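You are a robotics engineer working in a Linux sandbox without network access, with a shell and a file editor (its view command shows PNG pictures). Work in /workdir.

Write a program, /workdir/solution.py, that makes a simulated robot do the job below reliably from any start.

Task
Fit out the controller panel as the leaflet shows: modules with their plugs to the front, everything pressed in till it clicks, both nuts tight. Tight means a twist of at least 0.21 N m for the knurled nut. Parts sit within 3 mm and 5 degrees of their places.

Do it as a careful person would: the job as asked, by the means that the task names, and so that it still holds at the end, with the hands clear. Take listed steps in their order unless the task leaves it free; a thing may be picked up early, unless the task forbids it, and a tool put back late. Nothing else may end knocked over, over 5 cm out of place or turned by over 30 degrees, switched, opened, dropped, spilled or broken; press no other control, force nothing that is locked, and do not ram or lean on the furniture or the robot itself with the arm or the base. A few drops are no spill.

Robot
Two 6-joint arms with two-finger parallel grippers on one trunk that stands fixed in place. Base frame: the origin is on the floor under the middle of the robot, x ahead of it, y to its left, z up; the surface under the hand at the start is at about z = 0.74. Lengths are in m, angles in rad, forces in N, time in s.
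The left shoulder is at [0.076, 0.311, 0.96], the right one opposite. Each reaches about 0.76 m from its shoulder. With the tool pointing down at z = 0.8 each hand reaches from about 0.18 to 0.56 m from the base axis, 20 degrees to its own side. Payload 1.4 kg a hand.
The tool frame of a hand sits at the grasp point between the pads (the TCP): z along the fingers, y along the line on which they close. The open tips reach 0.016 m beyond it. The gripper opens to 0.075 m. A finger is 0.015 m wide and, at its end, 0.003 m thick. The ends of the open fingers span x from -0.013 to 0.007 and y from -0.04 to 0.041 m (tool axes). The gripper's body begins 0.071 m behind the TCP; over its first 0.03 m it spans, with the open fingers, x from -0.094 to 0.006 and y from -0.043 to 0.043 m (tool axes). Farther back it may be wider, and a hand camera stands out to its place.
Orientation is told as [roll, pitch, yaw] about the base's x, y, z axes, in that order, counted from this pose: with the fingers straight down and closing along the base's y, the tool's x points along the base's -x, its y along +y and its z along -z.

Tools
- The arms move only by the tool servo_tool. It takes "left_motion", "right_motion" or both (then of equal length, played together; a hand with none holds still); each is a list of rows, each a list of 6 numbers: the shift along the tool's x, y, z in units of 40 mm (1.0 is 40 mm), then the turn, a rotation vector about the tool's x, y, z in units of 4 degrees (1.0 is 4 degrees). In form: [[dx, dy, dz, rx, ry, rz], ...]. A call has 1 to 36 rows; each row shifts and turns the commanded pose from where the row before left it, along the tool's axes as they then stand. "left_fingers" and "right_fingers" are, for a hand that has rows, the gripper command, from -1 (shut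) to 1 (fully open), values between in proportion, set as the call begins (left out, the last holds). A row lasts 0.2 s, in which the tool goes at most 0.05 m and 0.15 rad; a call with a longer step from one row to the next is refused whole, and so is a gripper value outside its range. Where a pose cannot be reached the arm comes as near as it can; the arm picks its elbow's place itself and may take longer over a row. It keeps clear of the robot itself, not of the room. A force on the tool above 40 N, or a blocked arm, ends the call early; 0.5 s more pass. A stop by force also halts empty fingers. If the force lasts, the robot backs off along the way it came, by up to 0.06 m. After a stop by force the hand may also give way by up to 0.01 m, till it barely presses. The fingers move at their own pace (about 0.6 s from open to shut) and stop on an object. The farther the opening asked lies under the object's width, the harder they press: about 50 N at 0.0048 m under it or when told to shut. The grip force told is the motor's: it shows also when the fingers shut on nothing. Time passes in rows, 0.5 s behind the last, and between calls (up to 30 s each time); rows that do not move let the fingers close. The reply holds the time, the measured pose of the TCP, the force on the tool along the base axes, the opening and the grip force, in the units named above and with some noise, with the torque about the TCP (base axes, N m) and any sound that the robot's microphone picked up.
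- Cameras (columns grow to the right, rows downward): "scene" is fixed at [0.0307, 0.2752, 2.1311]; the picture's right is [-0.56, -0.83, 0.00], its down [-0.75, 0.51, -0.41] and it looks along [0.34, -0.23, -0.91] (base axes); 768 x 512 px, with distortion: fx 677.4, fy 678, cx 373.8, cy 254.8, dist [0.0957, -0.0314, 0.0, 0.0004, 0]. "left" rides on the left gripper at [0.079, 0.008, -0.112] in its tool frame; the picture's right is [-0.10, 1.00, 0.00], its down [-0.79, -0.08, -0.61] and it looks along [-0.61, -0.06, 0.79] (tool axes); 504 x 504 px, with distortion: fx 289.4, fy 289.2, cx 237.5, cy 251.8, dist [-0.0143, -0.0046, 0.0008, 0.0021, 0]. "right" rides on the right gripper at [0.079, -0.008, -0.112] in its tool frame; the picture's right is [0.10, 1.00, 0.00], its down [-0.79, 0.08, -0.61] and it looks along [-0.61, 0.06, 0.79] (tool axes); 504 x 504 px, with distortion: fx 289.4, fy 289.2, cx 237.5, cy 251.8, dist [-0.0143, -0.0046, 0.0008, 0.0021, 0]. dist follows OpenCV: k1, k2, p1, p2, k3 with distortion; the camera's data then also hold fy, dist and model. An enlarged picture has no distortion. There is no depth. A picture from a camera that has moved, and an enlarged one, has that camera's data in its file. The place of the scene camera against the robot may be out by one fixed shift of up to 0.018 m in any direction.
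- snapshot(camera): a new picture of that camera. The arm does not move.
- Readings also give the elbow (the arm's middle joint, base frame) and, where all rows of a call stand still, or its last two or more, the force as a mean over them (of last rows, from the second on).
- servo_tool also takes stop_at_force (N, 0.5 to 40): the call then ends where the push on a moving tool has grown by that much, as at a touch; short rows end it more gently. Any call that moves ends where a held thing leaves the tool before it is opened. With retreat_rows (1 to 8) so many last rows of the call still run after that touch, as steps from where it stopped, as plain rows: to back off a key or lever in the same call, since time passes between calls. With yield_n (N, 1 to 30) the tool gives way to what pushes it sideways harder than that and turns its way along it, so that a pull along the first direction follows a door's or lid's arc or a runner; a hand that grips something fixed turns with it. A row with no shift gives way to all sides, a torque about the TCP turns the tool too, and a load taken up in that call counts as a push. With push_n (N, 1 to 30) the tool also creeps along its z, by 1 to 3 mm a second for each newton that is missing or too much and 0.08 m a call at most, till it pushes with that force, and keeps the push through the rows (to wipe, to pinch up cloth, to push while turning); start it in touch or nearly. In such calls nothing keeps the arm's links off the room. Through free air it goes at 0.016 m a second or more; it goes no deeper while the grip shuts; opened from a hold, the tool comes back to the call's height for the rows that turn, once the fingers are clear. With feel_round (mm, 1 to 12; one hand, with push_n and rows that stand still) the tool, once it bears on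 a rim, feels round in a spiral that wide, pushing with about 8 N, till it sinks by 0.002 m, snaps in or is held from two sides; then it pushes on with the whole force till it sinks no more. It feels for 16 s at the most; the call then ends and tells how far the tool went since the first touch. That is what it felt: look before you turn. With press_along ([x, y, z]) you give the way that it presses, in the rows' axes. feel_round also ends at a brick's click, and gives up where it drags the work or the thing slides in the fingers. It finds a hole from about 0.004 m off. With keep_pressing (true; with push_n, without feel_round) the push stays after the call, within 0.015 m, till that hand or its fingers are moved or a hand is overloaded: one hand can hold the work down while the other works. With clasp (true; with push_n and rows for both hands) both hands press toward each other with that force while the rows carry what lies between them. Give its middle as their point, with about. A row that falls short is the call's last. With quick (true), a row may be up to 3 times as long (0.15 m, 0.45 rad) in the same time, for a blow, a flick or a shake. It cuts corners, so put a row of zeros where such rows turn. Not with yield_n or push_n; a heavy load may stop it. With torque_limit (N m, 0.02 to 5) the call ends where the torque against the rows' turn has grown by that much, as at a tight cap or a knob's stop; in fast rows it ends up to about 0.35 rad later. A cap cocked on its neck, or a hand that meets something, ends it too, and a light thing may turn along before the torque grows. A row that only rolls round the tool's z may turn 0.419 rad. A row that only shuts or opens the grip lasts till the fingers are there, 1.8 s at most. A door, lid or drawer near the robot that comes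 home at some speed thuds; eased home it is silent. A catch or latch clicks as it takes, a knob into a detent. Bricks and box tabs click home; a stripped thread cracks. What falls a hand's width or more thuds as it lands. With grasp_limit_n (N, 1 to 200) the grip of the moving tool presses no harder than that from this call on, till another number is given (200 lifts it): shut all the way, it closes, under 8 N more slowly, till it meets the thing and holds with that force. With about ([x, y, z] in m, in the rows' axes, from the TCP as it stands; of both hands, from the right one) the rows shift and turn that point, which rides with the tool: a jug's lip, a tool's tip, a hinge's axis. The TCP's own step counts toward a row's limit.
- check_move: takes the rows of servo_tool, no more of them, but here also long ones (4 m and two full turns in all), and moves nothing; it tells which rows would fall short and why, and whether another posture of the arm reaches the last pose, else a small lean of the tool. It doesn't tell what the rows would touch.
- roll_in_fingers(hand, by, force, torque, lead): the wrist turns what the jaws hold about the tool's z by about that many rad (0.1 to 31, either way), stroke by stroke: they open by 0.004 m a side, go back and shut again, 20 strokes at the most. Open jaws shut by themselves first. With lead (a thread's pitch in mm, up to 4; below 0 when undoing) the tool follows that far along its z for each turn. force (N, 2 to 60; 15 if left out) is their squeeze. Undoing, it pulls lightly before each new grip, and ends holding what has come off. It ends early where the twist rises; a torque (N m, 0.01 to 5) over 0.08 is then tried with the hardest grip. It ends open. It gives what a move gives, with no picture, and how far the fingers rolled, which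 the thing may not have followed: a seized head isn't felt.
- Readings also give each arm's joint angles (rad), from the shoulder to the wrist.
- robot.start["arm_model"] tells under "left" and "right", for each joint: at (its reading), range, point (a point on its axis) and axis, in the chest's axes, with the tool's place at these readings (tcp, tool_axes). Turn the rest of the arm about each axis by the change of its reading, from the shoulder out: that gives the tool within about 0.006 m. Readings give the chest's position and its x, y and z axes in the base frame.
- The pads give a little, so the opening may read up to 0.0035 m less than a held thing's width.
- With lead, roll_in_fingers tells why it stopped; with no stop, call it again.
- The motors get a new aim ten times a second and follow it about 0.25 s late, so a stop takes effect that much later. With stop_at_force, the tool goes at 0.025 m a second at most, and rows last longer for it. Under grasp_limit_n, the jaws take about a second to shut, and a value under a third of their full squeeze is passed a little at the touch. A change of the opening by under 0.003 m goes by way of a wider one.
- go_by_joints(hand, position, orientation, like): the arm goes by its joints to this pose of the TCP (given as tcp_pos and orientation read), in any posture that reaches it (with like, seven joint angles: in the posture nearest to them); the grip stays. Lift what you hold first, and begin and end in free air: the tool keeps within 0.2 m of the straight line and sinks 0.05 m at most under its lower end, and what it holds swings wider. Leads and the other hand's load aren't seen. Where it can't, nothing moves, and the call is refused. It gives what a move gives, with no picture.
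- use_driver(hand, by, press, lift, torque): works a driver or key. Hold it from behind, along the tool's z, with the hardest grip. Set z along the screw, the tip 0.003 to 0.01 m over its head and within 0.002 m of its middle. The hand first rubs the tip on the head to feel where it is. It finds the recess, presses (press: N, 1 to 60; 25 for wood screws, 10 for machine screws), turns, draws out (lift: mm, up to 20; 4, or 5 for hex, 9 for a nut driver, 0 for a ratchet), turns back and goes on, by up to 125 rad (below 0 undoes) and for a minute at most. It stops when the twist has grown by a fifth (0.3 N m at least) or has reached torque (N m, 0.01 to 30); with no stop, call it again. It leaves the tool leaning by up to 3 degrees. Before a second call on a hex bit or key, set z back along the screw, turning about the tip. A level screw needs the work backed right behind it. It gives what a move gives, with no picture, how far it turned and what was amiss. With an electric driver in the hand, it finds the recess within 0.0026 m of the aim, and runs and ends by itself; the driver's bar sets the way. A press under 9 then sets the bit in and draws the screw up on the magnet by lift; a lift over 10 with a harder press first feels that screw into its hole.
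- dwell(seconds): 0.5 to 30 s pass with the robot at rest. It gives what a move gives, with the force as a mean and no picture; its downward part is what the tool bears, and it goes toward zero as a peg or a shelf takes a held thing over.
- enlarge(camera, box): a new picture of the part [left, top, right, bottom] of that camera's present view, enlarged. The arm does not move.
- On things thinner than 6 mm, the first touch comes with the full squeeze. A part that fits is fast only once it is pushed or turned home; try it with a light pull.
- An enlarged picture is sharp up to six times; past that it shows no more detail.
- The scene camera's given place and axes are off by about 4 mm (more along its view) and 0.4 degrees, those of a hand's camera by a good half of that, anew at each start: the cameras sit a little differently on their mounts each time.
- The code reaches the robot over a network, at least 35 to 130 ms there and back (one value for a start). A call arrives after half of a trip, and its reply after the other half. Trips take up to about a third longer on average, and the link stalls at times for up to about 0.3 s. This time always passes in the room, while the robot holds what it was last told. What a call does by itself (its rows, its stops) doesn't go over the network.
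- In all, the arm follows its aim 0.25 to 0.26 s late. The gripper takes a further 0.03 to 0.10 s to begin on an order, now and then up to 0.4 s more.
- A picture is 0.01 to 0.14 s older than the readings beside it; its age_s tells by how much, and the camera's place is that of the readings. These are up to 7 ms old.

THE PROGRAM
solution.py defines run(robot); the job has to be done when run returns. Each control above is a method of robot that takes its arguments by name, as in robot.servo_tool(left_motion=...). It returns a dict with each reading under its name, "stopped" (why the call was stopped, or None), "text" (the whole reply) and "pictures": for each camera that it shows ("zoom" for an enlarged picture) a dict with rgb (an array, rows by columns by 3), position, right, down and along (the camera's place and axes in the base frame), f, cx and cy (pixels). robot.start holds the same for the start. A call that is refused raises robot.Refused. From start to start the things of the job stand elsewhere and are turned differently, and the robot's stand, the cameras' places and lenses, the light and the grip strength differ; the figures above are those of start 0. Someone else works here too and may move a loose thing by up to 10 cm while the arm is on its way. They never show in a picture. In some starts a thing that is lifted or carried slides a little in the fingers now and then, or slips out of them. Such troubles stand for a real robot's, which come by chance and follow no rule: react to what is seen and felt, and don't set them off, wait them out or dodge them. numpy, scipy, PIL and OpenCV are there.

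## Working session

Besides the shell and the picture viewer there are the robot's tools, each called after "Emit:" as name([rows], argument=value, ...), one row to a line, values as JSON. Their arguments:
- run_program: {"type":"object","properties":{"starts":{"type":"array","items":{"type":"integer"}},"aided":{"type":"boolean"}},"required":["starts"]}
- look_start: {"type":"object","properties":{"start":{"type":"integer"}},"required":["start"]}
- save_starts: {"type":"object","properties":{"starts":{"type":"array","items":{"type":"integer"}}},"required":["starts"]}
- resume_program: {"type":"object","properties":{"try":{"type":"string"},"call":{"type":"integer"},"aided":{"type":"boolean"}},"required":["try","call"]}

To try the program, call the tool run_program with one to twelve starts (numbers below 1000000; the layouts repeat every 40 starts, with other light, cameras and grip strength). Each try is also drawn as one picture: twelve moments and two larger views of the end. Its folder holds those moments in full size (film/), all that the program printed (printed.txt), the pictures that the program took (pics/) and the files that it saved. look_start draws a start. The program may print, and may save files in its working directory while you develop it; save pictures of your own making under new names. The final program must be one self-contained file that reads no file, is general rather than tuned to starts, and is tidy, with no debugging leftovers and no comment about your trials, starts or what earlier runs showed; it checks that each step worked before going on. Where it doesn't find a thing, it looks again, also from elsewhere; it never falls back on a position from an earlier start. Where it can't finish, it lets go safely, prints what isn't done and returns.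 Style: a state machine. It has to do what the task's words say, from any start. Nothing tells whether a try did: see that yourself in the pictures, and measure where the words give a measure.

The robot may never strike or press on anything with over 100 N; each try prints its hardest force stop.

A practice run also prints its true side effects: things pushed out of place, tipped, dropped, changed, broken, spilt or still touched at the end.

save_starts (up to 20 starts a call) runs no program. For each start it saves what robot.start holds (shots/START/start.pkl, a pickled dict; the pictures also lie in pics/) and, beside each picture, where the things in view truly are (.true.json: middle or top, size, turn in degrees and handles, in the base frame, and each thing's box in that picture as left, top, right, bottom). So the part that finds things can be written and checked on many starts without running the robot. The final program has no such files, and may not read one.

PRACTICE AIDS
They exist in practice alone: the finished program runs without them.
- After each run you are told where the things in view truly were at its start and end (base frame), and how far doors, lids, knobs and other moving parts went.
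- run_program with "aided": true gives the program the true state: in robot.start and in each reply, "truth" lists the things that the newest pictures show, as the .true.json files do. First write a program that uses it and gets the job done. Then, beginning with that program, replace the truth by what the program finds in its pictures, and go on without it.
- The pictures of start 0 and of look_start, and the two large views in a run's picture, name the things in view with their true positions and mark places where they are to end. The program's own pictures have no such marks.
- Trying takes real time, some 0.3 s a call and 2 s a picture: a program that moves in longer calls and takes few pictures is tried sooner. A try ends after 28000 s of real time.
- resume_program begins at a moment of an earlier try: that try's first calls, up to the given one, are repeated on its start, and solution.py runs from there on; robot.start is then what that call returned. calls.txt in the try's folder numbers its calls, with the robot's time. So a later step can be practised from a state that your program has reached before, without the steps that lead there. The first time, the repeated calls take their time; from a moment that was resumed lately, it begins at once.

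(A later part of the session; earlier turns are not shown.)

View /workdir/v/a.png

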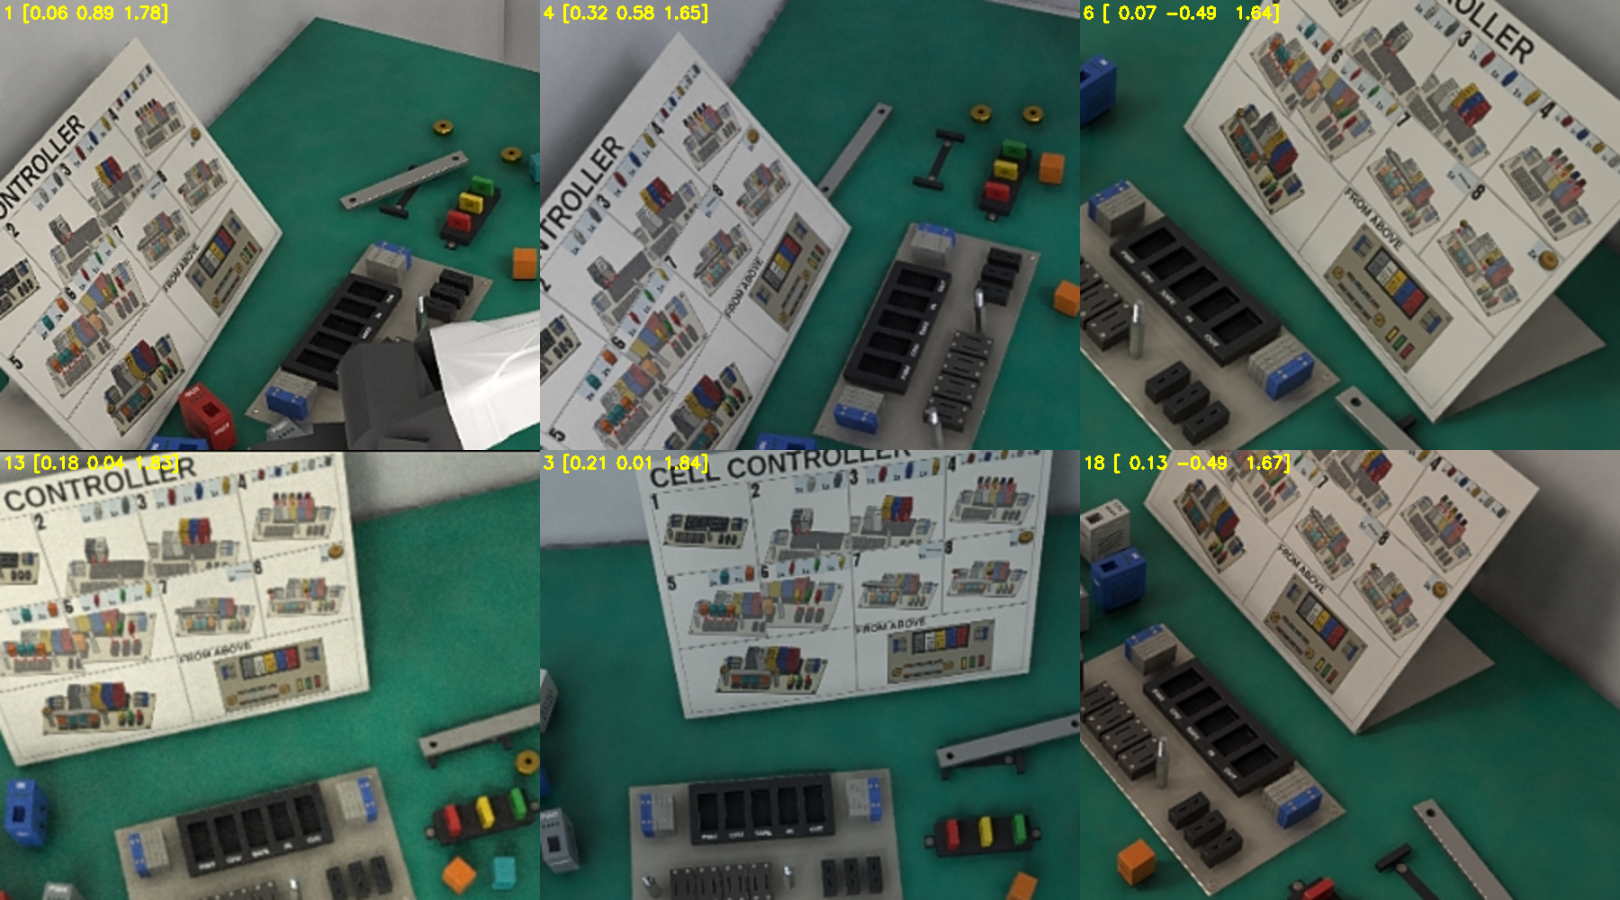

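```bash
cd /workdir && cat src/a_geo.py src/b_vis.py
```

```text
import functools
import itertools

import cv2
import numpy as np
from scipy import ndimage
from scipy.spatial import ConvexHull
from scipy.spatial.transform import Rotation

MM = 1e-3
DEG = np.pi / 180
TABLE_Z = 0.74
UP = np.array([0.0, 0.0, 1.0])
TOOL_DOWN = np.diag([-1.0, 1.0, -1.0])
HANDS = ("left", "right")


# ---------------------------------------------------------------- poses

def unit(v):
    v = np.asarray(v, float)
    return v / np.maximum(np.linalg.norm(v, axis=-1, keepdims=True), 1e-12)


def turn(rotvec):
    return cv2.Rodrigues(np.asarray(rotvec, float))[0]


def turn_of(R):
    return Rotation.from_matrix(R).as_rotvec()


def frame(p=(0, 0, 0), R=None):
    T = np.eye(4)
    T[:3, 3] = p
    if R is not None:
        T[:3, :3] = R
    return T


def shift(x=0.0, y=0.0, z=0.0):
    """A shift given in millimetres."""
    return frame(np.array([x, y, z]) * MM)


def yawed(angle):
    return frame(R=turn(UP * angle))


def leaning(yaw, lean):
    """Tool turn with the closing line level and the tips leaning away from the camera."""
    return frame(R=turn(UP * yaw) @ turn([0, -lean, 0]) @ TOOL_DOWN)


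def inv(T):
    return frame(-T[:3, :3].T @ T[:3, 3], T[:3, :3].T)


def apply(T, points):
    return np.asarray(points) @ T[:3, :3].T + T[:3, 3]


def nudged(T, step, pivot=None):
    """T shifted by step[:3] and turned by step[3:] about the pivot (outer axes)."""
    pivot = T[:3, 3] if pivot is None else pivot
    R = turn(step[3:])
    return frame(pivot + step[:3] + R @ (T[:3, 3] - pivot), R @ T[:3, :3])


def gap(T, goal):
    """The step that nudges T onto the goal."""
    return np.r_[goal[:3, 3] - T[:3, 3], turn_of(goal[:3, :3] @ T[:3, :3].T)]


def between(T, goal, share):
    return nudged(T, gap(T, goal) * share)


def raised(T, height):
    return frame(UP * height) @ T


def yaw_of(T):
    return np.arctan2(T[1, 0] - T[0, 1], T[0, 0] + T[1, 1])


def tilt_of(T):
    return np.arccos(np.clip(T[2, 2], -1, 1))


def wrapped(angle, period=2 * np.pi):
    return (angle + period / 2) % period - period / 2


# ---------------------------------------------------------------- shapes

class Shape:
    """A rigid thing made of convex solids and of outlines on their faces (given in mm)."""

    def __init__(self):
        self.solids = []
        self.edges = []

    def prism(self, outline, z0, z1, colour, radius=0.0, smooth=False, creases=True):
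        """An upright prism over a counter-clockwise outline; without a colour it only hides and blocks."""
        outline = np.asarray(outline, float)
        low = np.c_[outline, np.full(len(outline), z0)] * MM
        high = np.c_[outline, np.full(len(outline), z1)] * MM
        along = np.roll(low, -1, 0) - low
        sides = unit(np.c_[along[:, 1], -along[:, 0], along[:, 2]])
        normals = np.vstack([sides, UP, -UP])
        offsets = np.r_[(sides * low).sum(1), z1 * MM, -z0 * MM]
        self.solids.append((normals, offsets, np.vstack([low, high])))
        if colour is not None:
            for i in range(len(outline)):
                j = (i + 1) % len(outline)
                self.edge(high[i], high[j], sides[i], UP, colour, radius, creases)
                self.edge(low[i], low[j], sides[i], -UP, colour, radius, creases)
                self.edge(low[j], high[j], sides[i], sides[j], colour,
                          0 if smooth else radius, creases and not smooth)
        return self

    def box(self, x, y, z, colour, **look):
        return self.prism(rectangle(x, y), z[0], z[1], colour, **look)

    def hull(self, points):
        points = np.asarray(points, float) * MM
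        planes = np.unique(ConvexHull(points).equations.round(7), axis=0)
        self.solids.append((planes[:, :3], -planes[:, 3], points))
        return self

    def opening(self, outline, z, colour):
        """The rim of a hole in an upward face of the given colour."""
        rim = np.c_[outline, np.full(len(outline), z)] * MM
        for a, b in zip(rim, np.roll(rim, -1, 0)):
            self.edge(b, a, UP, UP, colour, 0, True)
        return self

    def edge(self, a, b, face, other_face, colour, radius, crease):
        self.edges.append(np.r_[a, b, face, other_face, colour, radius * MM, crease])

    def table(self):
        return np.array(self.edges, float)

    def corners(self):
        return np.vstack([solid[2] for solid in self.solids])

    def skin(self):
        """Points along the edges of the solids, about 7 mm apart."""
        points = []
        for normals, offsets, corners in self.solids:
            touching = (np.abs(corners @ normals.T - offsets) < 1e-6).astype(int)
            for i, j in np.argwhere(np.triu(touching @ touching.T >= 2, 1)):
                count = 2 + int(np.linalg.norm(corners[i] - corners[j]) / (7 * MM))
                points.append(np.linspace(corners[i], corners[j], count))
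        points = np.vstack(points)
        return points[np.unique((points / (2.5 * MM)).round(), axis=0, return_index=True)[1]]

    def hides(self, eye, points, slack=0.0):
        """Which of the points lie behind or inside a solid, seen from the eye (own axes)."""
        rays = points - eye
        hidden = np.zeros(len(points), bool)
        for normals, offsets, _ in self.solids:
            room = offsets + slack - normals @ eye
            rate = rays @ normals.T
            reach = room / np.where(np.abs(rate) < 1e-12, 1e-12, rate)
            enter = np.where(rate < 0, reach, 0).max(1)
            leave = np.where(rate >= 0, reach, 1).min(1)
            hidden |= (enter < leave) & (enter < 1)
        return hidden

    def distance(self, points):
        """A lower bound of each point's distance from the solids (own axes)."""
        return np.min([(points @ n.T - d).max(-1) for n, d, _ in self.solids], axis=0)


def room_between(shape, pose, other, other_pose, enough=25 * MM):
    """The gap between two shapes, as far as it is under enough; below 0 where they overlap."""
    least = enough
    relative = inv(other_pose) @ pose
    for moved, still, T in ((shape, other, relative), (other, shape, inv(relative))):
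        low, high = still.corners.min(0) - enough, still.corners.max(0) + enough
        corners = apply(T, moved.corners)
        if (corners.max(0) < low).any() or (corners.min(0) > high).any():
            return least
        points = apply(T, moved.skin)
        points = points[((points > low) & (points < high)).all(1)]
        if len(points):
            least = min(least, still.distance(points).min())
    return least


def rectangle(x, y):
    return np.array([[x[0], y[0]], [x[1], y[0]], [x[1], y[1]], [x[0], y[1]]], float)


def polygon(x, y, radius, sides=20, phase=0.0):
    angle = phase + np.arange(sides) * 2 * np.pi / sides
    return np.c_[x + radius * np.cos(angle), y + radius * np.sin(angle)]


def around(middle, half):
    return middle - half, middle + half


# ---------------------------------------------------------------- pictures

class Picture:
    """A camera picture with its lens and its pose; a coarser grain widens the search for edges in it."""

    def __init__(self, shot, pose=None, grain=1.0):
        self.rgb = np.asarray(shot["rgb"], np.float32)
        self.grain = grain
        axes = np.array([shot["right"], shot["down"], shot["along"]], float).T
        self.pose = frame(shot["position"], Rotation.from_matrix(axes).as_matrix()) if pose is None else pose
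        self.focal = np.array([shot["f"], shot.get("fy", shot["f"])], float)
        self.centre = np.array([shot["cx"], shot["cy"]], float)
        self.dist = np.array(shot.get("dist", np.zeros(5)), float)
        self.size = np.array(self.rgb.shape[1::-1])

    @property
    def eye(self):
        return self.pose[:3, 3]

    def project(self, points):
        """Pixels of the points; those behind the camera land far outside."""
        local = (np.asarray(points) - self.eye) @ self.pose[:3, :3]
        xy = local[..., :2] / np.maximum(local[..., 2:], 1e-3)
        x, y = xy[..., 0], xy[..., 1]
        r2 = np.minimum(x * x + y * y, 1.8)
        k1, k2, p1, p2, k3 = self.dist
        gain = 1 + r2 * (k1 + r2 * (k2 + r2 * k3))
        x0, y0 = np.clip(x, -1.3, 1.3), np.clip(y, -1.3, 1.3)
        bent = np.stack([x * gain + 2 * p1 * x0 * y0 + p2 * (r2 + 2 * x0 * x0),
                         y * gain + 2 * p2 * x0 * y0 + p1 * (r2 + 2 * y0 * y0)], -1)
        return np.where(local[..., 2:] > 0.01, bent * self.focal + self.centre, -1e4)

    def rays(self, pixels):
        matrix = np.array([[self.focal[0], 0, self.centre[0]], [0, self.focal[1], self.centre[1]], [0, 0, 1]])
        xy = cv2.undistortPoints(np.asarray(pixels, float).reshape(-1, 1, 2), matrix, self.dist)[:, 0]
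        return unit(np.c_[xy, np.ones(len(xy))] @ self.pose[:3, :3].T)

    def inside(self, pixels, margin=3):
        return ((pixels > margin) & (pixels < self.size - 1 - margin)).all(-1)

    def sample(self, pixels, image=None):
        flat = np.asarray(pixels, np.float32).reshape(-1, 2)
        count = len(flat)
        flat = np.vstack([flat, np.zeros((-count % 1024 or (count == 0) * 1024, 2), np.float32)])
        image = self.rgb if image is None else image
        out = cv2.remap(image, flat.reshape(-1, 1024, 2), None, cv2.INTER_LINEAR, borderMode=cv2.BORDER_REPLICATE)
        return out.reshape((-1,) + image.shape[2:])[:count].reshape(np.shape(pixels)[:-1] + image.shape[2:])


def likeness(seen, colour):
    """How well (0 to 1) a seen colour fits a paint under unknown shading."""
    colour = np.asarray(colour, np.float32)
    shade = np.clip((seen * colour).sum(-1) / (colour * colour).sum(-1), 0.3, 1.45)
    miss = np.linalg.norm(seen - shade[..., None] * colour, axis=-1)
    return 1 / (1 + (miss / (14 + 0.17 * np.linalg.norm(seen, axis=-1))) ** 4)


class Outline:
    """Points along those edges of a shape that a picture should show."""

    def __init__(self, picture, shape, pose, others=(), spacing=7.0, limit=700):
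        self.picture = picture
        table = shape.table
        eye = apply(inv(pose), picture.eye)
        sight = unit(eye - (table[:, :3] + table[:, 3:6]) / 2)
        facing = np.c_[(table[:, 6:9] * sight).sum(1), (table[:, 9:12] * sight).sum(1)]
        rim = (facing.max(1) > 0) & (facing.min(1) <= 0)
        crease = (facing.min(1) > 0.08) & (table[:, 16] > 0)
        ends = picture.project(apply(pose, table[:, :6].reshape(-1, 2, 3)))
        length = np.minimum(np.linalg.norm(ends[:, 1] - ends[:, 0], axis=1), 1500)
        counts = np.where(rim | crease, np.maximum(np.round(length / spacing - 0.3), length > 2.5), 0).astype(int)
        edge = np.repeat(np.arange(len(table)), counts)
        share = (np.arange(len(edge)) - np.repeat(np.cumsum(counts) - counts, counts) + 0.7) / (counts[edge] + 0.4)
        points = self.points_on(table, edge, share, rim[edge], eye)
        keep = np.flatnonzero(picture.inside(picture.project(apply(pose, points)), 4))
        keep = keep[np.linspace(0, len(keep) - 1, min(len(keep), 2 * limit)).astype(int)]
        near = points[keep] + unit(eye - points[keep]) * (0.4 * MM + 3 * table[edge[keep], 15:16])
        shown = ~shape.hides(eye, near, -0.05 * MM)
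        for other, other_pose, slack in others:
            back = inv(other_pose)
            shown &= ~other.hides(apply(back, picture.eye), apply(back @ pose, near), slack)
        keep = keep[shown]
        keep = keep[np.linspace(0, len(keep) - 1, min(len(keep), limit)).astype(int)]
        self.edge, self.share, self.rim, self.points = edge[keep], share[keep], rim[edge[keep]], points[keep]
        row = table[self.edge]
        self.colour = row[:, 12:15]
        self.trust = np.where(self.rim | (row[:, 15] == 0), 1.0, 0.4)
        self.span = np.minimum(length[self.edge] / np.maximum(counts[self.edge], 1), spacing)
        along = unit(row[:, 3:6] - row[:, :3])
        self.pixels = picture.project(apply(pose, self.points))
        self.along = unit(picture.project(apply(pose, self.points + along * 1e-4)) - self.pixels)
        self.normal = self.along[:, ::-1] * [1, -1]
        outward = np.where(self.rim[:, None], row[:, 6:9] + row[:, 9:12], np.cross(along, row[:, 6:9]))
        side = ((picture.project(apply(pose, self.points + outward * 1e-4)) - self.pixels) * self.normal).sum(1)
        self.normal *= np.where(side < 0, -1, 1)[:, None]

    @staticmethod
    def points_on(table, edge, share, rim, eye):
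        row = table[edge]
        points = row[:, :3] + (row[:, 3:6] - row[:, :3]) * share[:, None]
        corner = row[:, 6:9] + row[:, 9:12]
        grazed = unit(np.cross(row[:, 3:6] - row[:, :3], points - eye))
        grazed *= np.sign((grazed * corner).sum(1))[:, None]
        return points + row[:, 15:16] * (np.where(rim[:, None], grazed, unit(corner)) - corner)

    def __len__(self):
        return len(self.points)

    def measure(self, reach, blur):
        """Finds up to three colour steps across the outline at each point."""
        steps = np.arange(-reach - 5, reach + 6)
        slide = np.linspace(-0.4, 0.4, 5)[None, :, None] * self.span[:, None, None] * self.along[:, None, :]
        grid = (self.pixels[:, None, :] + slide)[:, None] + steps[None, :, None, None] * self.normal[:, None, None, :]
        profile = self.picture.sample(grid).mean(2)
        slope = np.linalg.norm(ndimage.gaussian_filter1d(profile, blur, axis=1, order=1), axis=2)
        level = ndimage.gaussian_filter1d(np.linalg.norm(profile, axis=2), 2.5, axis=1)
        contrast = slope / (level + 90)
        strength = contrast ** 2 / (contrast ** 2 + 0.012 ** 2) * (0.55 + np.minimum(contrast / 0.2, 0.45))
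        strength *= np.roll(likeness(profile, self.colour[:, None, :]), 3, axis=1)
        peak = (slope >= np.roll(slope, 1, 1)) & (slope > np.roll(slope, -1, 1)) & (np.abs(steps) <= reach)
        strength *= peak & self.picture.inside(grid[:, :, 2], 1)
        best = np.argsort(-strength, axis=1)[:, :3].clip(1, len(steps) - 2)
        before, at, after = (np.take_along_axis(slope, best + k, 1) for k in (-1, 0, 1))
        fine = np.clip(0.5 * (before - after) / np.minimum(before - 2 * at + after, -1e-6), -0.5, 0.5)
        self.offsets = steps[best] + fine
        self.strength = np.take_along_axis(strength, best, 1)

    def match(self, pose, width):
        """Each point's miss (px) to its likeliest colour step, and that step's weight."""
        moved = ((self.picture.project(apply(pose, self.points)) - self.pixels) * self.normal).sum(1)
        miss = self.offsets - moved[:, None]
        weight = self.strength / (1 + (miss / width) ** 2) ** 2
        best = weight.argmax(1)[:, None]
        return np.take_along_axis(miss, best, 1)[:, 0], np.take_along_axis(weight, best, 1)[:, 0]

    def slopes(self, pose, pivot):
        """How each point moves across the outline (px) as the pose is nudged."""
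        points = apply(pose, self.points)
        here = self.picture.project(points)
        by_shift = np.stack([((self.picture.project(points + d) - here) * self.normal).sum(1)
                             for d in np.eye(3) * 1e-5], 1) / 1e-5
        return np.c_[by_shift, np.cross(points - pivot, by_shift)]


class Fit:
    """A pose found in pictures: with the share of its outline that was met, and its uncertainty."""

    def __init__(self, pose, score=0.0, count=0, doubt=None):
        self.pose, self.score, self.count, self.doubt = pose, score, count, doubt


def doubt_of(shifts, turns, axes=None):
    """The covariance of a pose that is good to so many mm and degrees along the given axes."""
    sigma = np.r_[np.broadcast_to(shifts, 3) * MM, np.broadcast_to(turns, 3) * DEG]
    both = np.kron(np.eye(2), np.eye(3) if axes is None else axes)
    return both @ np.diag(sigma ** 2) @ both.T


def fit_pose(pictures, shape, start, doubt, others=(), reaches=(10, 5, 3), guess=None, pivot=None):
    """Draws a shape's edges onto the colour steps of the pictures, held near a guess with this doubt."""
    prior = np.linalg.inv(doubt)
    guess = start if guess is None else guess
    anchor = np.zeros(3) if pivot is None else apply(inv(guess), pivot)
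    pose = start
    for reach in reaches:
        outlines = [o for o in (Outline(p, shape, pose, others) for p in pictures) if len(o)]
        if sum(map(len, outlines)) < 12:
            return Fit(pose)
        for outline in outlines:
            outline.measure(round(reach * outline.picture.grain), 1.0 if reach < 8 else 1.3)
        for width in np.geomspace(0.8 * reach, max(1.0, 0.2 * reach), 6):
            centre = apply(pose, anchor)
            away = np.r_[apply(guess, anchor) - centre, gap(pose, guess)[3:]]
            normal, pull = prior.copy(), prior @ away
            for outline in outlines:
                miss, weight = outline.match(pose, width * outline.picture.grain)
                slopes = outline.slopes(pose, centre)
                weighted = slopes.T * (weight * outline.trust / (1.0 + 0.5 * width ** 2) / outline.picture.grain)
                normal += weighted @ slopes
                pull += weighted @ miss
            pose = nudged(pose, np.linalg.solve(normal, pull), centre)
    met = np.concatenate([np.minimum(o.match(pose, 1.8 * o.picture.grain)[1] / 0.45, 1) * o.trust for o in outlines])
    score = met.sum() / sum(o.trust.sum() for o in outlines)
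    return Fit(pose, score, len(met), np.linalg.inv(normal))


def sweep(picture, shape, guesses, doubt, pivot, others=(), keep=3):
    """Slides the guesses across the picture as far as the doubt allows; gives the poses that match best."""
    tried = []
    for guess in guesses:
        outline = Outline(picture, shape, guess, others, limit=200)
        if len(outline) < 12:
            continue
        root = np.linalg.cholesky(doubt)
        points = apply(guess, outline.points)
        moves = np.array([picture.project(apply(nudged(np.eye(4), 0.1 * step, pivot), points)) - outline.pixels
                          for step in root.T]) / 0.1
        drift = moves.mean(1)
        _, sizes, ways = np.linalg.svd((moves - drift[:, None]).reshape(6, -1).T, full_matrices=False)
        radius = np.clip(3 * np.linalg.norm(drift, 2), 5, 70)
        count = min(3, int(sizes[0] / np.sqrt(len(points)) / max(1.5, radius / 15)))
        for share in np.linspace(-2, 2, 2 * count + 1) if count else [0]:
            step = root @ (share * (ways[0] - np.linalg.pinv(drift.T) @ drift.T @ ways[0]))
            tried.append((nudged(guess, step, pivot), root @ np.linalg.pinv(drift.T), radius))
    if not tried:
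        return []
    radius = max(entry[2] for entry in tried)
    scale = max(1.0, radius / 22)
    smooth = cv2.GaussianBlur(picture.rgb, (0, 0), 1.1 * scale)
    level = np.linalg.norm(smooth, axis=2)[..., None] + 90
    dx, dy = (cv2.Sobel(smooth, cv2.CV_32F, *d, scale=scale / 8) / level for d in ((1, 0), (0, 1)))
    tensor = np.dstack([(dx * dx).sum(2), (dx * dy).sum(2), (dy * dy).sum(2)])
    ticks = np.arange(-radius, radius + 0.1, 1.5 * scale)
    slides = np.stack(np.meshgrid(ticks, ticks), -1)
    paints, found = {}, []
    for pose, follow, _ in tried:
        outline = Outline(picture, shape, pose, others, limit=200)
        if len(outline) < 12:
            continue
        spots = outline.pixels + slides[:, :, None, :]
        nx, ny = outline.normal.T
        t = picture.sample(spots, tensor)
        across = t[..., 0] * nx * nx + 2 * t[..., 1] * nx * ny + t[..., 2] * ny * ny
        vote = np.maximum(3 * across - 2 * (t[..., 0] + t[..., 2]), 0)
        vote = np.sqrt(vote / (vote + 0.035 ** 2)) * picture.inside(spots, 0)
        for colour in np.unique(outline.colour, axis=0):
            if tuple(colour) not in paints:
                paints[tuple(colour)] = likeness(smooth, colour).astype(np.float32)
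            own = (outline.colour == colour).all(1)
            inner = spots[:, :, own] - outline.normal[own] * (1.5 + 1.5 * scale)
            vote[:, :, own] *= picture.sample(inner, paints[tuple(colour)])
        score = (vote * outline.trust).sum(2) / (outline.trust.sum() + 8)
        for row, column in np.argwhere((score == ndimage.maximum_filter(score, 7)) & (score > 0.6 * score.max())):
            found.append((score[row, column], nudged(pose, follow @ slides[row, column], pivot)))
    return [pose for _, pose in sorted(found, key=lambda entry: -entry[0])[:keep]]


def find_pose(pictures, shape, guess, doubt, pivot, others=(), good=0.8):
    """Fits a shape at the guess and, unless that is plainly right, wherever else the doubt lets it be."""
    best = fit_pose(pictures, shape, guess, doubt, others, pivot=pivot)
    if best.score < good:
        for start in sweep(pictures[0], shape, [guess], doubt, pivot, others):
            fit = fit_pose(pictures, shape, start, doubt, others, (12, 7, 4, 3), guess, pivot)
            best = fit if fit.score > best.score else best
    return best
```

```bash
cd /workdir && cat src/c_parts.py src/d_arm.py
```

```text
# ---------------------------------------------------------------- the things of the job (mm)

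PAINT = {
    "grey": (115, 122, 128), "white": (215, 218, 218), "yellow": (200, 175, 40), "blue": (45, 90, 185),
    "red": (175, 50, 48), "orange": (220, 125, 45), "teal": (40, 150, 158), "green": (60, 155, 72),
    "black": (46, 47, 50), "socket": (75, 72, 72), "plate": (185, 180, 165), "steel": (155, 158, 155),
    "brass": (182, 143, 47), "paper": (215, 215, 210),
}

# The panel's frame lies in the middle of its plate, on the table, with x pointing away from the robot.
BAYS = [(43.5, 62.0 - 31.0 * i, 16.0) for i in range(5)]
RELAY_SOCKETS = [(-46.6, 96.0 - 30.0 * i, 19.4) for i in range(4)]
FUSE_HOLDERS = [(-46.6, -72.0 - 26.0 * i, 21.4) for i in range(3)]
STUDS = [(-46.6, 128.0), (-46.6, -26.0)]
STUD_SHOULDER = 54.1
STUD_TOP = 78.0


def panel_shape():
    shape = Shape().box(around(1, 84), around(0, 154), (0, 3), PAINT["plate"], creases=False)
    shape.box((7.4, 79.2), around(0, 83.8), (3, BAYS[0][2]), PAINT["black"])
    for x, y, z in BAYS:
        shape.opening(rectangle(around(x, 23.1), around(y, 11.25)), z, PAINT["black"])
    for x, y, z in RELAY_SOCKETS:
        shape.box(around(x, 22.9), around(y, 12.9), (3, z), PAINT["socket"])
        for side in (-1, 1):
            shape.opening(rectangle(around(x, 9.05), around(y + side * 6.5, 1.12)), z, PAINT["socket"])
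    for x, y, z in FUSE_HOLDERS:
        shape.box(around(x, 19.8), around(y, 7.9), (3, z), PAINT["black"])
        for side in (-1, 1):
            shape.opening(rectangle(around(x + side * 7.95, 4.2), around(y, 0.92)), z, PAINT["black"])
    for side in (-1, 1):
        shape.box((21.1, 65.1), sorted((side * 101.0, side * 125.4)), (3, 29.5), PAINT["steel"])
        shape.box((21.1, 65.1), sorted((side * 125.4, side * 137.6)), (3, 29.5), PAINT["blue"])
    for x, y in STUDS:
        shape.prism(polygon(x, y, 7, 6), 3, STUD_SHOULDER, PAINT["steel"])
        shape.prism(polygon(x, y, 4, 16), STUD_SHOULDER, STUD_TOP, PAINT["steel"], smooth=True, creases=False)
    return shape


def module_shape(paint):
    shape = Shape().box(around(0, 28), around(0, 14), (10, 64), paint, radius=1.0)
    shape.box(around(0, 22), around(0, 11), (0, 10), PAINT["black"])
    return shape.opening(rectangle(around(-12.6, 9.6), around(0, 6.25)), 64, paint)


def plug_shape(paint):
    shape = Shape().box(around(0, 12), around(0, 9), (6, 22), paint, radius=1.6)
    return shape.box(around(0, 8), around(0, 6), (0, 6), PAINT["black"])


def relay_shape(paint):
    shape = Shape().box(around(0, 13.8), around(0, 11), (8.4, 40), paint, radius=2.0)
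    shape.box(around(0, 14), around(0, 11), (6, 8.4), PAINT["black"])
    for side in (-1, 1):
        shape.box(around(0, 8), around(side * 6.5, 0.8), (0, 6), None)
    return shape


def fuse_shape(paint):
    shape = Shape().box(around(0, 14.5), around(0, 4.5), (11, 32), paint, radius=1.1)
    for side in (-1, 1):
        shape.box(around(side * 7.9, 3.9), around(0, 0.8), (0, 11), None)
    return shape


class Kind:
    """A sort of part: its shape, whose frame lies under its middle, its size and the length of its foot."""

    def __init__(self, name, make, size, foot=0.0):
        self.name, self.make, self.size, self.foot = name, make, np.array(size, float), foot


MODULE = Kind("module", module_shape, (56, 28, 64), 10)
PLUG = Kind("plug", plug_shape, (24, 18, 22), 6)
RELAY = Kind("relay", relay_shape, (28, 22, 40), 6)
FUSE = Kind("fuse", fuse_shape, (29, 9, 32), 11)


def grip_on(kind, lean, ahead, depth):
    """The tool's pose in an upright part's frame, with the fingertips so many mm under its top."""
    turned = leaning(0, lean)
    return shift(ahead, 0, kind.size[2] - depth) @ shift(*-apply(turned, FINGER_TIP)) @ turned


class Thing:
    """Something on the table, with its pose and the doubt about that pose as far as they are known."""

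    def __init__(self, name, shape, loose=True):
        self.name, self.shape, self.loose = name, shape, loose
        self.pose = self.doubt = None

    def lies(self, pose, doubt):
        self.pose, self.doubt = pose, doubt
        return self


class Part(Thing):
    """A part to be fitted, with the thing that it goes into and its seat in that thing's frame."""

    def __init__(self, kind, colour, host, x, y, rim):
        super().__init__(f"{colour} {kind.name}", kind.make(PAINT[colour]))
        self.kind, self.colour, self.host = kind, colour, host
        self.seat = shift(x, y, rim - kind.foot)
        self.done = False

    @property
    def goal(self):
        return self.host.pose @ self.seat


def parts_list(panel):
    """The parts in the leaflet's order."""
    modules = [Part(MODULE, colour, panel, *bay)
               for colour, bay in zip(("grey", "white", "yellow", "blue", "red"), BAYS)]
    plugs = [Part(PLUG, module.colour, module, -12, 0, MODULE.size[2]) for module in modules]
    relays = [Part(RELAY, colour, panel, *socket)
              for colour, socket in zip(("orange", "teal", "teal", "orange"), RELAY_SOCKETS)]
    fuses = [Part(FUSE, colour, panel, *holder) for colour, holder in zip(("yellow", "green", "red"), FUSE_HOLDERS)]
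    return modules + plugs + relays + fuses


# ---------------------------------------------------------------- the gripper (mm, in the tool's frame)

FINGER_TIP = np.array([7.0, 0.0, 16.0])


@functools.lru_cache(maxsize=None)
def gripper_shape(opening, camera=True):
    """The gripper, with or without its camera, at an opening in whole millimetres."""
    shape = Shape()
    knee = [(7.2, 0, -11.3), (7.2, 7.5, -11.3), (-24, 0, -11.3), (-24, 7.5, -11.3)]
    tip = [(7, 0, 16), (7, 2.9, 16), (-3.8, 0, 16), (-3.8, 2.9, 16), (-15, 0, 3.7), (-15, 5, 3.7)]
    root = [(7.2, 0, -66), (7.2, 26, -66), (7.2, 26, -55), (-42, 0, -40), (-75, 0, -66), (-75, 26, -66)]
    for side, piece in itertools.product((-1, 1), (tip + knee, knee + root)):
        shape.hull([(x, side * (y + opening / 2), z) for x, y, z in piece])
    shape.box((-94, 8), around(0, 45), (-101, -64), None)
    shape.box((-80, -8), around(0, 36), (-190, -101), None)
    if not camera:
        return shape
    shape.box((-8, 70), around(0, 12), (-135, -105), None)
    cube = np.array(list(itertools.product((-14, 14), (-22, 22), (-26, 2))))
    return shape.hull(cube @ turn([0, -37.6 * DEG, 0]).T + (79, 0, -112))


def finger_edges(opening):
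    """Those edges of the two fingers that the hand's camera sees."""
    shape = Shape()
    outline = np.array([(-41.6, 0, -40), (-14.9, 0, 3.7), (-3.75, 0, 15.8), (7, 0, 16), (7, 2.84, 16),
                        (7.2, 7.5, -11.3), (7.2, 25.7, -55)]) * MM
    for side in (-1, 1):
        line = (outline + (0, opening / 2, 0)) * (1, side, 1)
        for i, ends in enumerate(zip(line, line[1:])):
            face = (0, -side, 0) if i < 3 else (1, 0, 0)
            shape.edge(*ends[::-side], face, face, PAINT["black"], 0, True)
    return shape


# ---------------------------------------------------------------- the arms

JOINTS = [0, 1, 3, 4, 5, 6]
STIFFNESS = np.array([80.0, 80.0, 80.0, 10.0, 10.0, 10.0])
FULL_OPENING = 75.0


class Chain:
    """The kinematics of one arm, for one posture or for many at a time."""

    def __init__(self, model, chest):
        self.zero = np.array(model["at"])[JOINTS]
        self.low, self.high = np.array(model["range"])[JOINTS].T
        self.points = apply(chest, np.array(model["point"])[JOINTS])
        self.axes = unit(np.array(model["axis"])[JOINTS] @ chest[:3, :3].T)
        self.tool = chest @ frame(model["tcp"], Rotation.from_matrix(np.transpose(model["tool_axes"])).as_matrix())
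        self.twists = np.zeros((6, 4, 4))
        self.twists[:, :3, :3] = np.cross(np.eye(3), self.axes[:, None, :])
        self.twists[:, :3, 3] = np.cross(self.points, self.axes)

    def forward(self, q):
        """The tool's pose, a point on each joint's axis, and these axes."""
        angles = (q - self.zero)[..., None, None]
        steps = np.eye(4) + np.sin(angles) * self.twists + (1 - np.cos(angles)) * (self.twists @ self.twists)
        T = np.broadcast_to(np.eye(4), steps.shape[:-3] + (4, 4))
        points, axes = [], []
        for i in range(6):
            points.append(T[..., :3, :3] @ self.points[i] + T[..., :3, 3])
            axes.append(T[..., :3, :3] @ self.axes[i])
            T = T @ steps[..., i, :, :]
        return T @ self.tool, np.stack(points, -2), np.stack(axes, -2)

    def pose(self, q):
        return self.forward(q)[0]

    def jacobian(self, q, point):
        _, points, axes = self.forward(q)
        return np.c_[np.cross(axes, point - points), axes].T

    def inverse(self, goals, q):
        """The postures nearest to the goals, and by how much they miss."""
        q = np.broadcast_to(q, goals.shape[:-2] + (6,)).copy()
        for _ in range(40):
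            T, points, axes = self.forward(q)
            twist = Rotation.from_matrix(goals[..., :3, :3] @ np.swapaxes(T[..., :3, :3], -1, -2)).as_rotvec()
            miss = np.concatenate([goals[..., :3, 3] - T[..., :3, 3], 0.2 * twist], -1)
            if np.abs(miss).max() < 2e-6:
                break
            columns = np.concatenate([np.cross(axes, T[..., None, :3, 3] - points), 0.2 * axes], -1)
            normal = columns @ np.swapaxes(columns, -1, -2) + 1e-4 * np.eye(6)
            step = np.linalg.solve(normal, columns @ miss[..., None])[..., 0]
            q = np.clip(q + step / np.maximum(1, np.abs(step).max(-1, keepdims=True) / 0.35), self.low, self.high)
        return q, np.linalg.norm(miss, axis=-1)

    def slack(self, q):
        """How far (rad) a posture is from the joints' ends and from a straight elbow."""
        _, points, _ = self.forward(q)
        upper, lower = (unit(points[..., i + 1, :] - points[..., i, :]) for i in (1, 2))
        bend = np.arccos(np.clip((upper * lower).sum(-1), -1, 1)) * np.sign(upper[..., 2] - lower[..., 2])
        return np.minimum(np.minimum(q - self.low, self.high - q).min(-1), (bend - 0.3) / 2)

    def levers(self, q):
        """How hard the arm's weight bears on each joint, in rough measure."""
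        _, points, axes = self.forward(q)
        masses = np.stack([points[..., 2, :], points[..., 3, :], self.pose(q)[..., :3, 3]], -2)
        weights = np.array([[0, 0, 0], [1, 1.6, 0.5], [0, 1.6, 0.5], [0, 0, 2], [0, 0, 2], [0, 0, 2]])
        arms = masses[..., None, :, :] - points[..., :, None, :]
        return (np.cross(axes[..., :, None, :], arms)[..., 2] * weights).sum(-1)


class Arm:
    """Drives one arm through its soft, sticky joints and tracks how far it truly lies from its readings."""

    def __init__(self, robot, side):
        self.robot, self.side = robot, side
        start = robot.start
        self.chain = Chain(start["arm_model"][side], frame(start["chest position"]))
        self.q = self.chain.zero
        self.sense = np.zeros(6)
        self.take(start)
        self.aim = self.q.copy()
        # For each joint: how far it rests from its aim, and how far it trails that aim when it moves.
        self.lag = np.c_[np.zeros(6), [5, 14, 10, 9, 7, 6]] * 1e-3
        self.lag_doubt = np.array([np.diag([8e-3, 0.4 * width]) ** 2 for width in self.lag[:, 1]])
        # The errors of the readings: each joint's offset, play and sag, then a shift of the whole arm.
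        self.errors = np.zeros(21)
        self.doubt = np.diag(np.r_[[20, 25, 25, 50, 50, 50], [4, 1.5, 1.5, 2, 3, 3], [0, 15, 15, 30, 20, 0],
                                   [12, 12, 4]] * 1e-3) ** 2

    def take(self, reply):
        """Notes the readings of a reply."""
        self.reply = reply
        turned = Rotation.from_euler("xyz", self.reading("orientation")).as_matrix()
        q, _ = self.chain.inverse(frame(self.reading("tcp_pos"), turned @ TOOL_DOWN),
                                  self.reading("joint angles")[JOINTS])
        self.sense = np.clip(self.sense + (q - self.q) / 2.5e-3, -1, 1)
        self.q = q

    def reading(self, name):
        return np.array(self.reply[f"{self.side}_{name}"], float)

    @property
    def opening(self):
        return float(self.reading("opening")) / MM

    def offsets(self, q, sense):
        offset, play, sag = self.errors[:18].reshape(3, 6)
        return offset + play * sense + sag * self.chain.levers(q)

    def pose_at(self, q, sense):
        return frame(self.errors[18:]) @ self.chain.pose(q + self.offsets(q, sense))

    @property
    def pose(self):
        """Where the tool truly is."""
        return self.pose_at(self.q, self.sense)

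    def solve(self, goals, sense=0.0, near=None):
        """The readings at which the tool would truly be at the goals, and how easily it gets there."""
        near = self.q if near is None else near
        true, miss = self.chain.inverse(frame(-self.errors[18:]) @ goals, near + self.offsets(near, sense))
        q = true - self.offsets(true - self.offsets(true, sense), sense)
        return q, np.where(miss < 0.5 * MM, self.chain.slack(q), -1.0)

    def sensitivity(self, point):
        """How the errors move what the hand carries at this point."""
        jacobian = self.chain.jacobian(self.q + self.offsets(self.q, self.sense), point - self.errors[18:])
        return np.hstack([jacobian, jacobian * self.sense, jacobian * self.chain.levers(self.q), np.eye(6, 3)])

    def doubt_at(self, point):
        slopes = self.sensitivity(point)
        return slopes @ self.doubt @ slopes.T

    def correct(self, thing, fit, point):
        """Shares the gap between where a thing was expected and where it was seen between arm and thing."""
        seen = inv(self.pose) @ fit.pose
        own = apply(inv(thing.pose), point)
        slopes = self.sensitivity(point)
        before = slopes @ self.doubt @ slopes.T + thing.doubt
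        gain = self.doubt @ slopes.T @ np.linalg.inv(before)
        left = thing.doubt @ np.linalg.inv(before)
        miss = np.r_[apply(fit.pose, own) - point, gap(thing.pose, fit.pose)[3:]]
        thing.pose = nudged(thing.pose, left @ miss, point) if thing.loose else thing.pose
        for _ in range(3):
            now = self.pose @ seen
            self.errors -= gain @ np.r_[apply(now, own) - apply(thing.pose, own), gap(thing.pose, now)[3:]]
        self.doubt = self.doubt - gain @ (before - fit.doubt) @ gain.T
        if thing.loose:
            thing.pose = self.pose @ seen
            thing.doubt = thing.doubt - left @ (before - fit.doubt) @ left.T

    def bend(self, q, force, point, torque=(0, 0, 0)):
        """How far the aim must lie beyond a posture for the tool to push with this force at a point."""
        return self.chain.jacobian(q, point).T @ np.r_[force, torque] / STIFFNESS

    def aims_for(self, postures):
        """Aims that lead the joints through the postures, each ahead by its joint's friction."""
        rest, width = self.lag.T
        lead = np.clip((self.aim - self.q - rest) / width, -1, 1)
        aims, last = [], self.q
        for q in postures:
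            lead = np.clip(lead + (q - last) / 3e-3, -1, 1)
            aims.append(q + rest + width * lead)
            last = q
        return np.array(aims)

    def send(self, aims, opening=None, still=0, **options):
        """Plays the aims, one a row, in as few calls as may be."""
        rows, at = [], self.chain.pose(self.aim)
        for goal in self.chain.pose(np.reshape(aims, (-1, 6))):
            step = gap(at, goal)
            pieces = 1 + int(max(np.linalg.norm(step[:3]) / 0.048, np.linalg.norm(step[3:]) / 0.145))
            for piece in [between(at, goal, (i + 1) / pieces) for i in range(pieces)]:
                local = inv(at) @ piece
                rows.append(np.r_[local[:3, 3] / 0.04, turn_of(local[:3, :3]) / (4 * DEG)].tolist())
                at = piece
        rows += [[0.0] * 6] * still
        if opening is not None:
            options[f"{self.side}_fingers"] = float(np.clip(2 * opening / FULL_OPENING - 1, -1, 1))
        before = self.q
        for first in range(0, len(rows), 36):
            self.take(self.robot.servo_tool(**{f"{self.side}_motion": rows[first:first + 36]}, **options))
            if self.reply["stopped"]:
                break
        self.aim = self.q.copy() if self.reply["stopped"] else np.reshape(aims, (-1, 6))[-1]
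        travel = np.abs(self.q - before).sum()
        self.doubt[:6, :6] += np.diag([1, 1, 1, 2, 2, 2]) ** 2 * (0.6e-3 ** 2 + 2e-3 ** 2 * travel)
        self.doubt[18:, 18:] += np.eye(3) * (0.1e-3 ** 2 + 0.6e-3 ** 2 * travel)
        self.lag_doubt[:, 0, 0] += 0.5e-3 ** 2 + 4e-3 ** 2 * travel

    def glide(self, poses, speed=1.0, opening=None, still=0):
        """Moves through free air along the poses, easing in and out, and learns how the joints trail."""
        poses = [self.pose] + list(poses)
        fine = [self.pose]
        for a, b in zip(poses, poses[1:]):
            step = gap(a, b)
            pieces = 1 + int(max(np.linalg.norm(step[:3]) / 0.02, np.linalg.norm(step[3:]) / 0.1))
            fine += [between(a, b, (i + 1) / pieces) for i in range(pieces)]
        path, _ = self.solve(np.array(fine), self.sense)
        heading = np.clip(self.sense + (path[-1] - path[max(-3, -len(path))]) / 2.5e-3, -1, 1)
        path += np.linspace(0, 1, len(path))[:, None] * (self.offsets(self.q, self.sense) - self.offsets(self.q, heading))
        steps = np.array([gap(a, b) for a, b in zip(fine, fine[1:])])
        effort = np.maximum(np.linalg.norm(steps[:, :3], axis=1) / 0.04, np.linalg.norm(steps[:, 3:], axis=1) / 0.12)
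        marks = np.r_[0, np.cumsum(effort + 1e-9)]
        count = int(np.ceil(marks[-1] / speed + 2 * min(1.0, 4 * marks[-1]) + 0.5))
        pace = np.minimum(np.minimum(np.arange(count) + 0.7, count - 0.6 - np.arange(count)), 2.0)
        at = np.cumsum(pace) / pace.sum() * marks[-1]
        postures = np.transpose([np.interp(at, marks, joint) for joint in path.T])
        tail = postures[-1] - np.vstack([self.q, postures])[max(-4, -count - 1)]
        self.send(self.aims_for(postures), opening, still)
        if not self.reply["stopped"]:
            self.learn_lag(tail)

    def learn_lag(self, tail):
        for joint in np.flatnonzero(np.abs(tail) > 6e-3):
            row = np.array([1.0, np.sign(tail[joint])])
            doubt = self.lag_doubt[joint]
            gain = doubt @ row / (row @ doubt @ row + 2.5e-3 ** 2)
            self.lag[joint] += gain * np.clip(self.aim[joint] - self.q[joint] - row @ self.lag[joint], -0.02, 0.02)
            self.lag[joint, 1] = max(self.lag[joint, 1], 2e-3)
            self.lag_doubt[joint] = doubt - np.outer(gain, row @ doubt)
```

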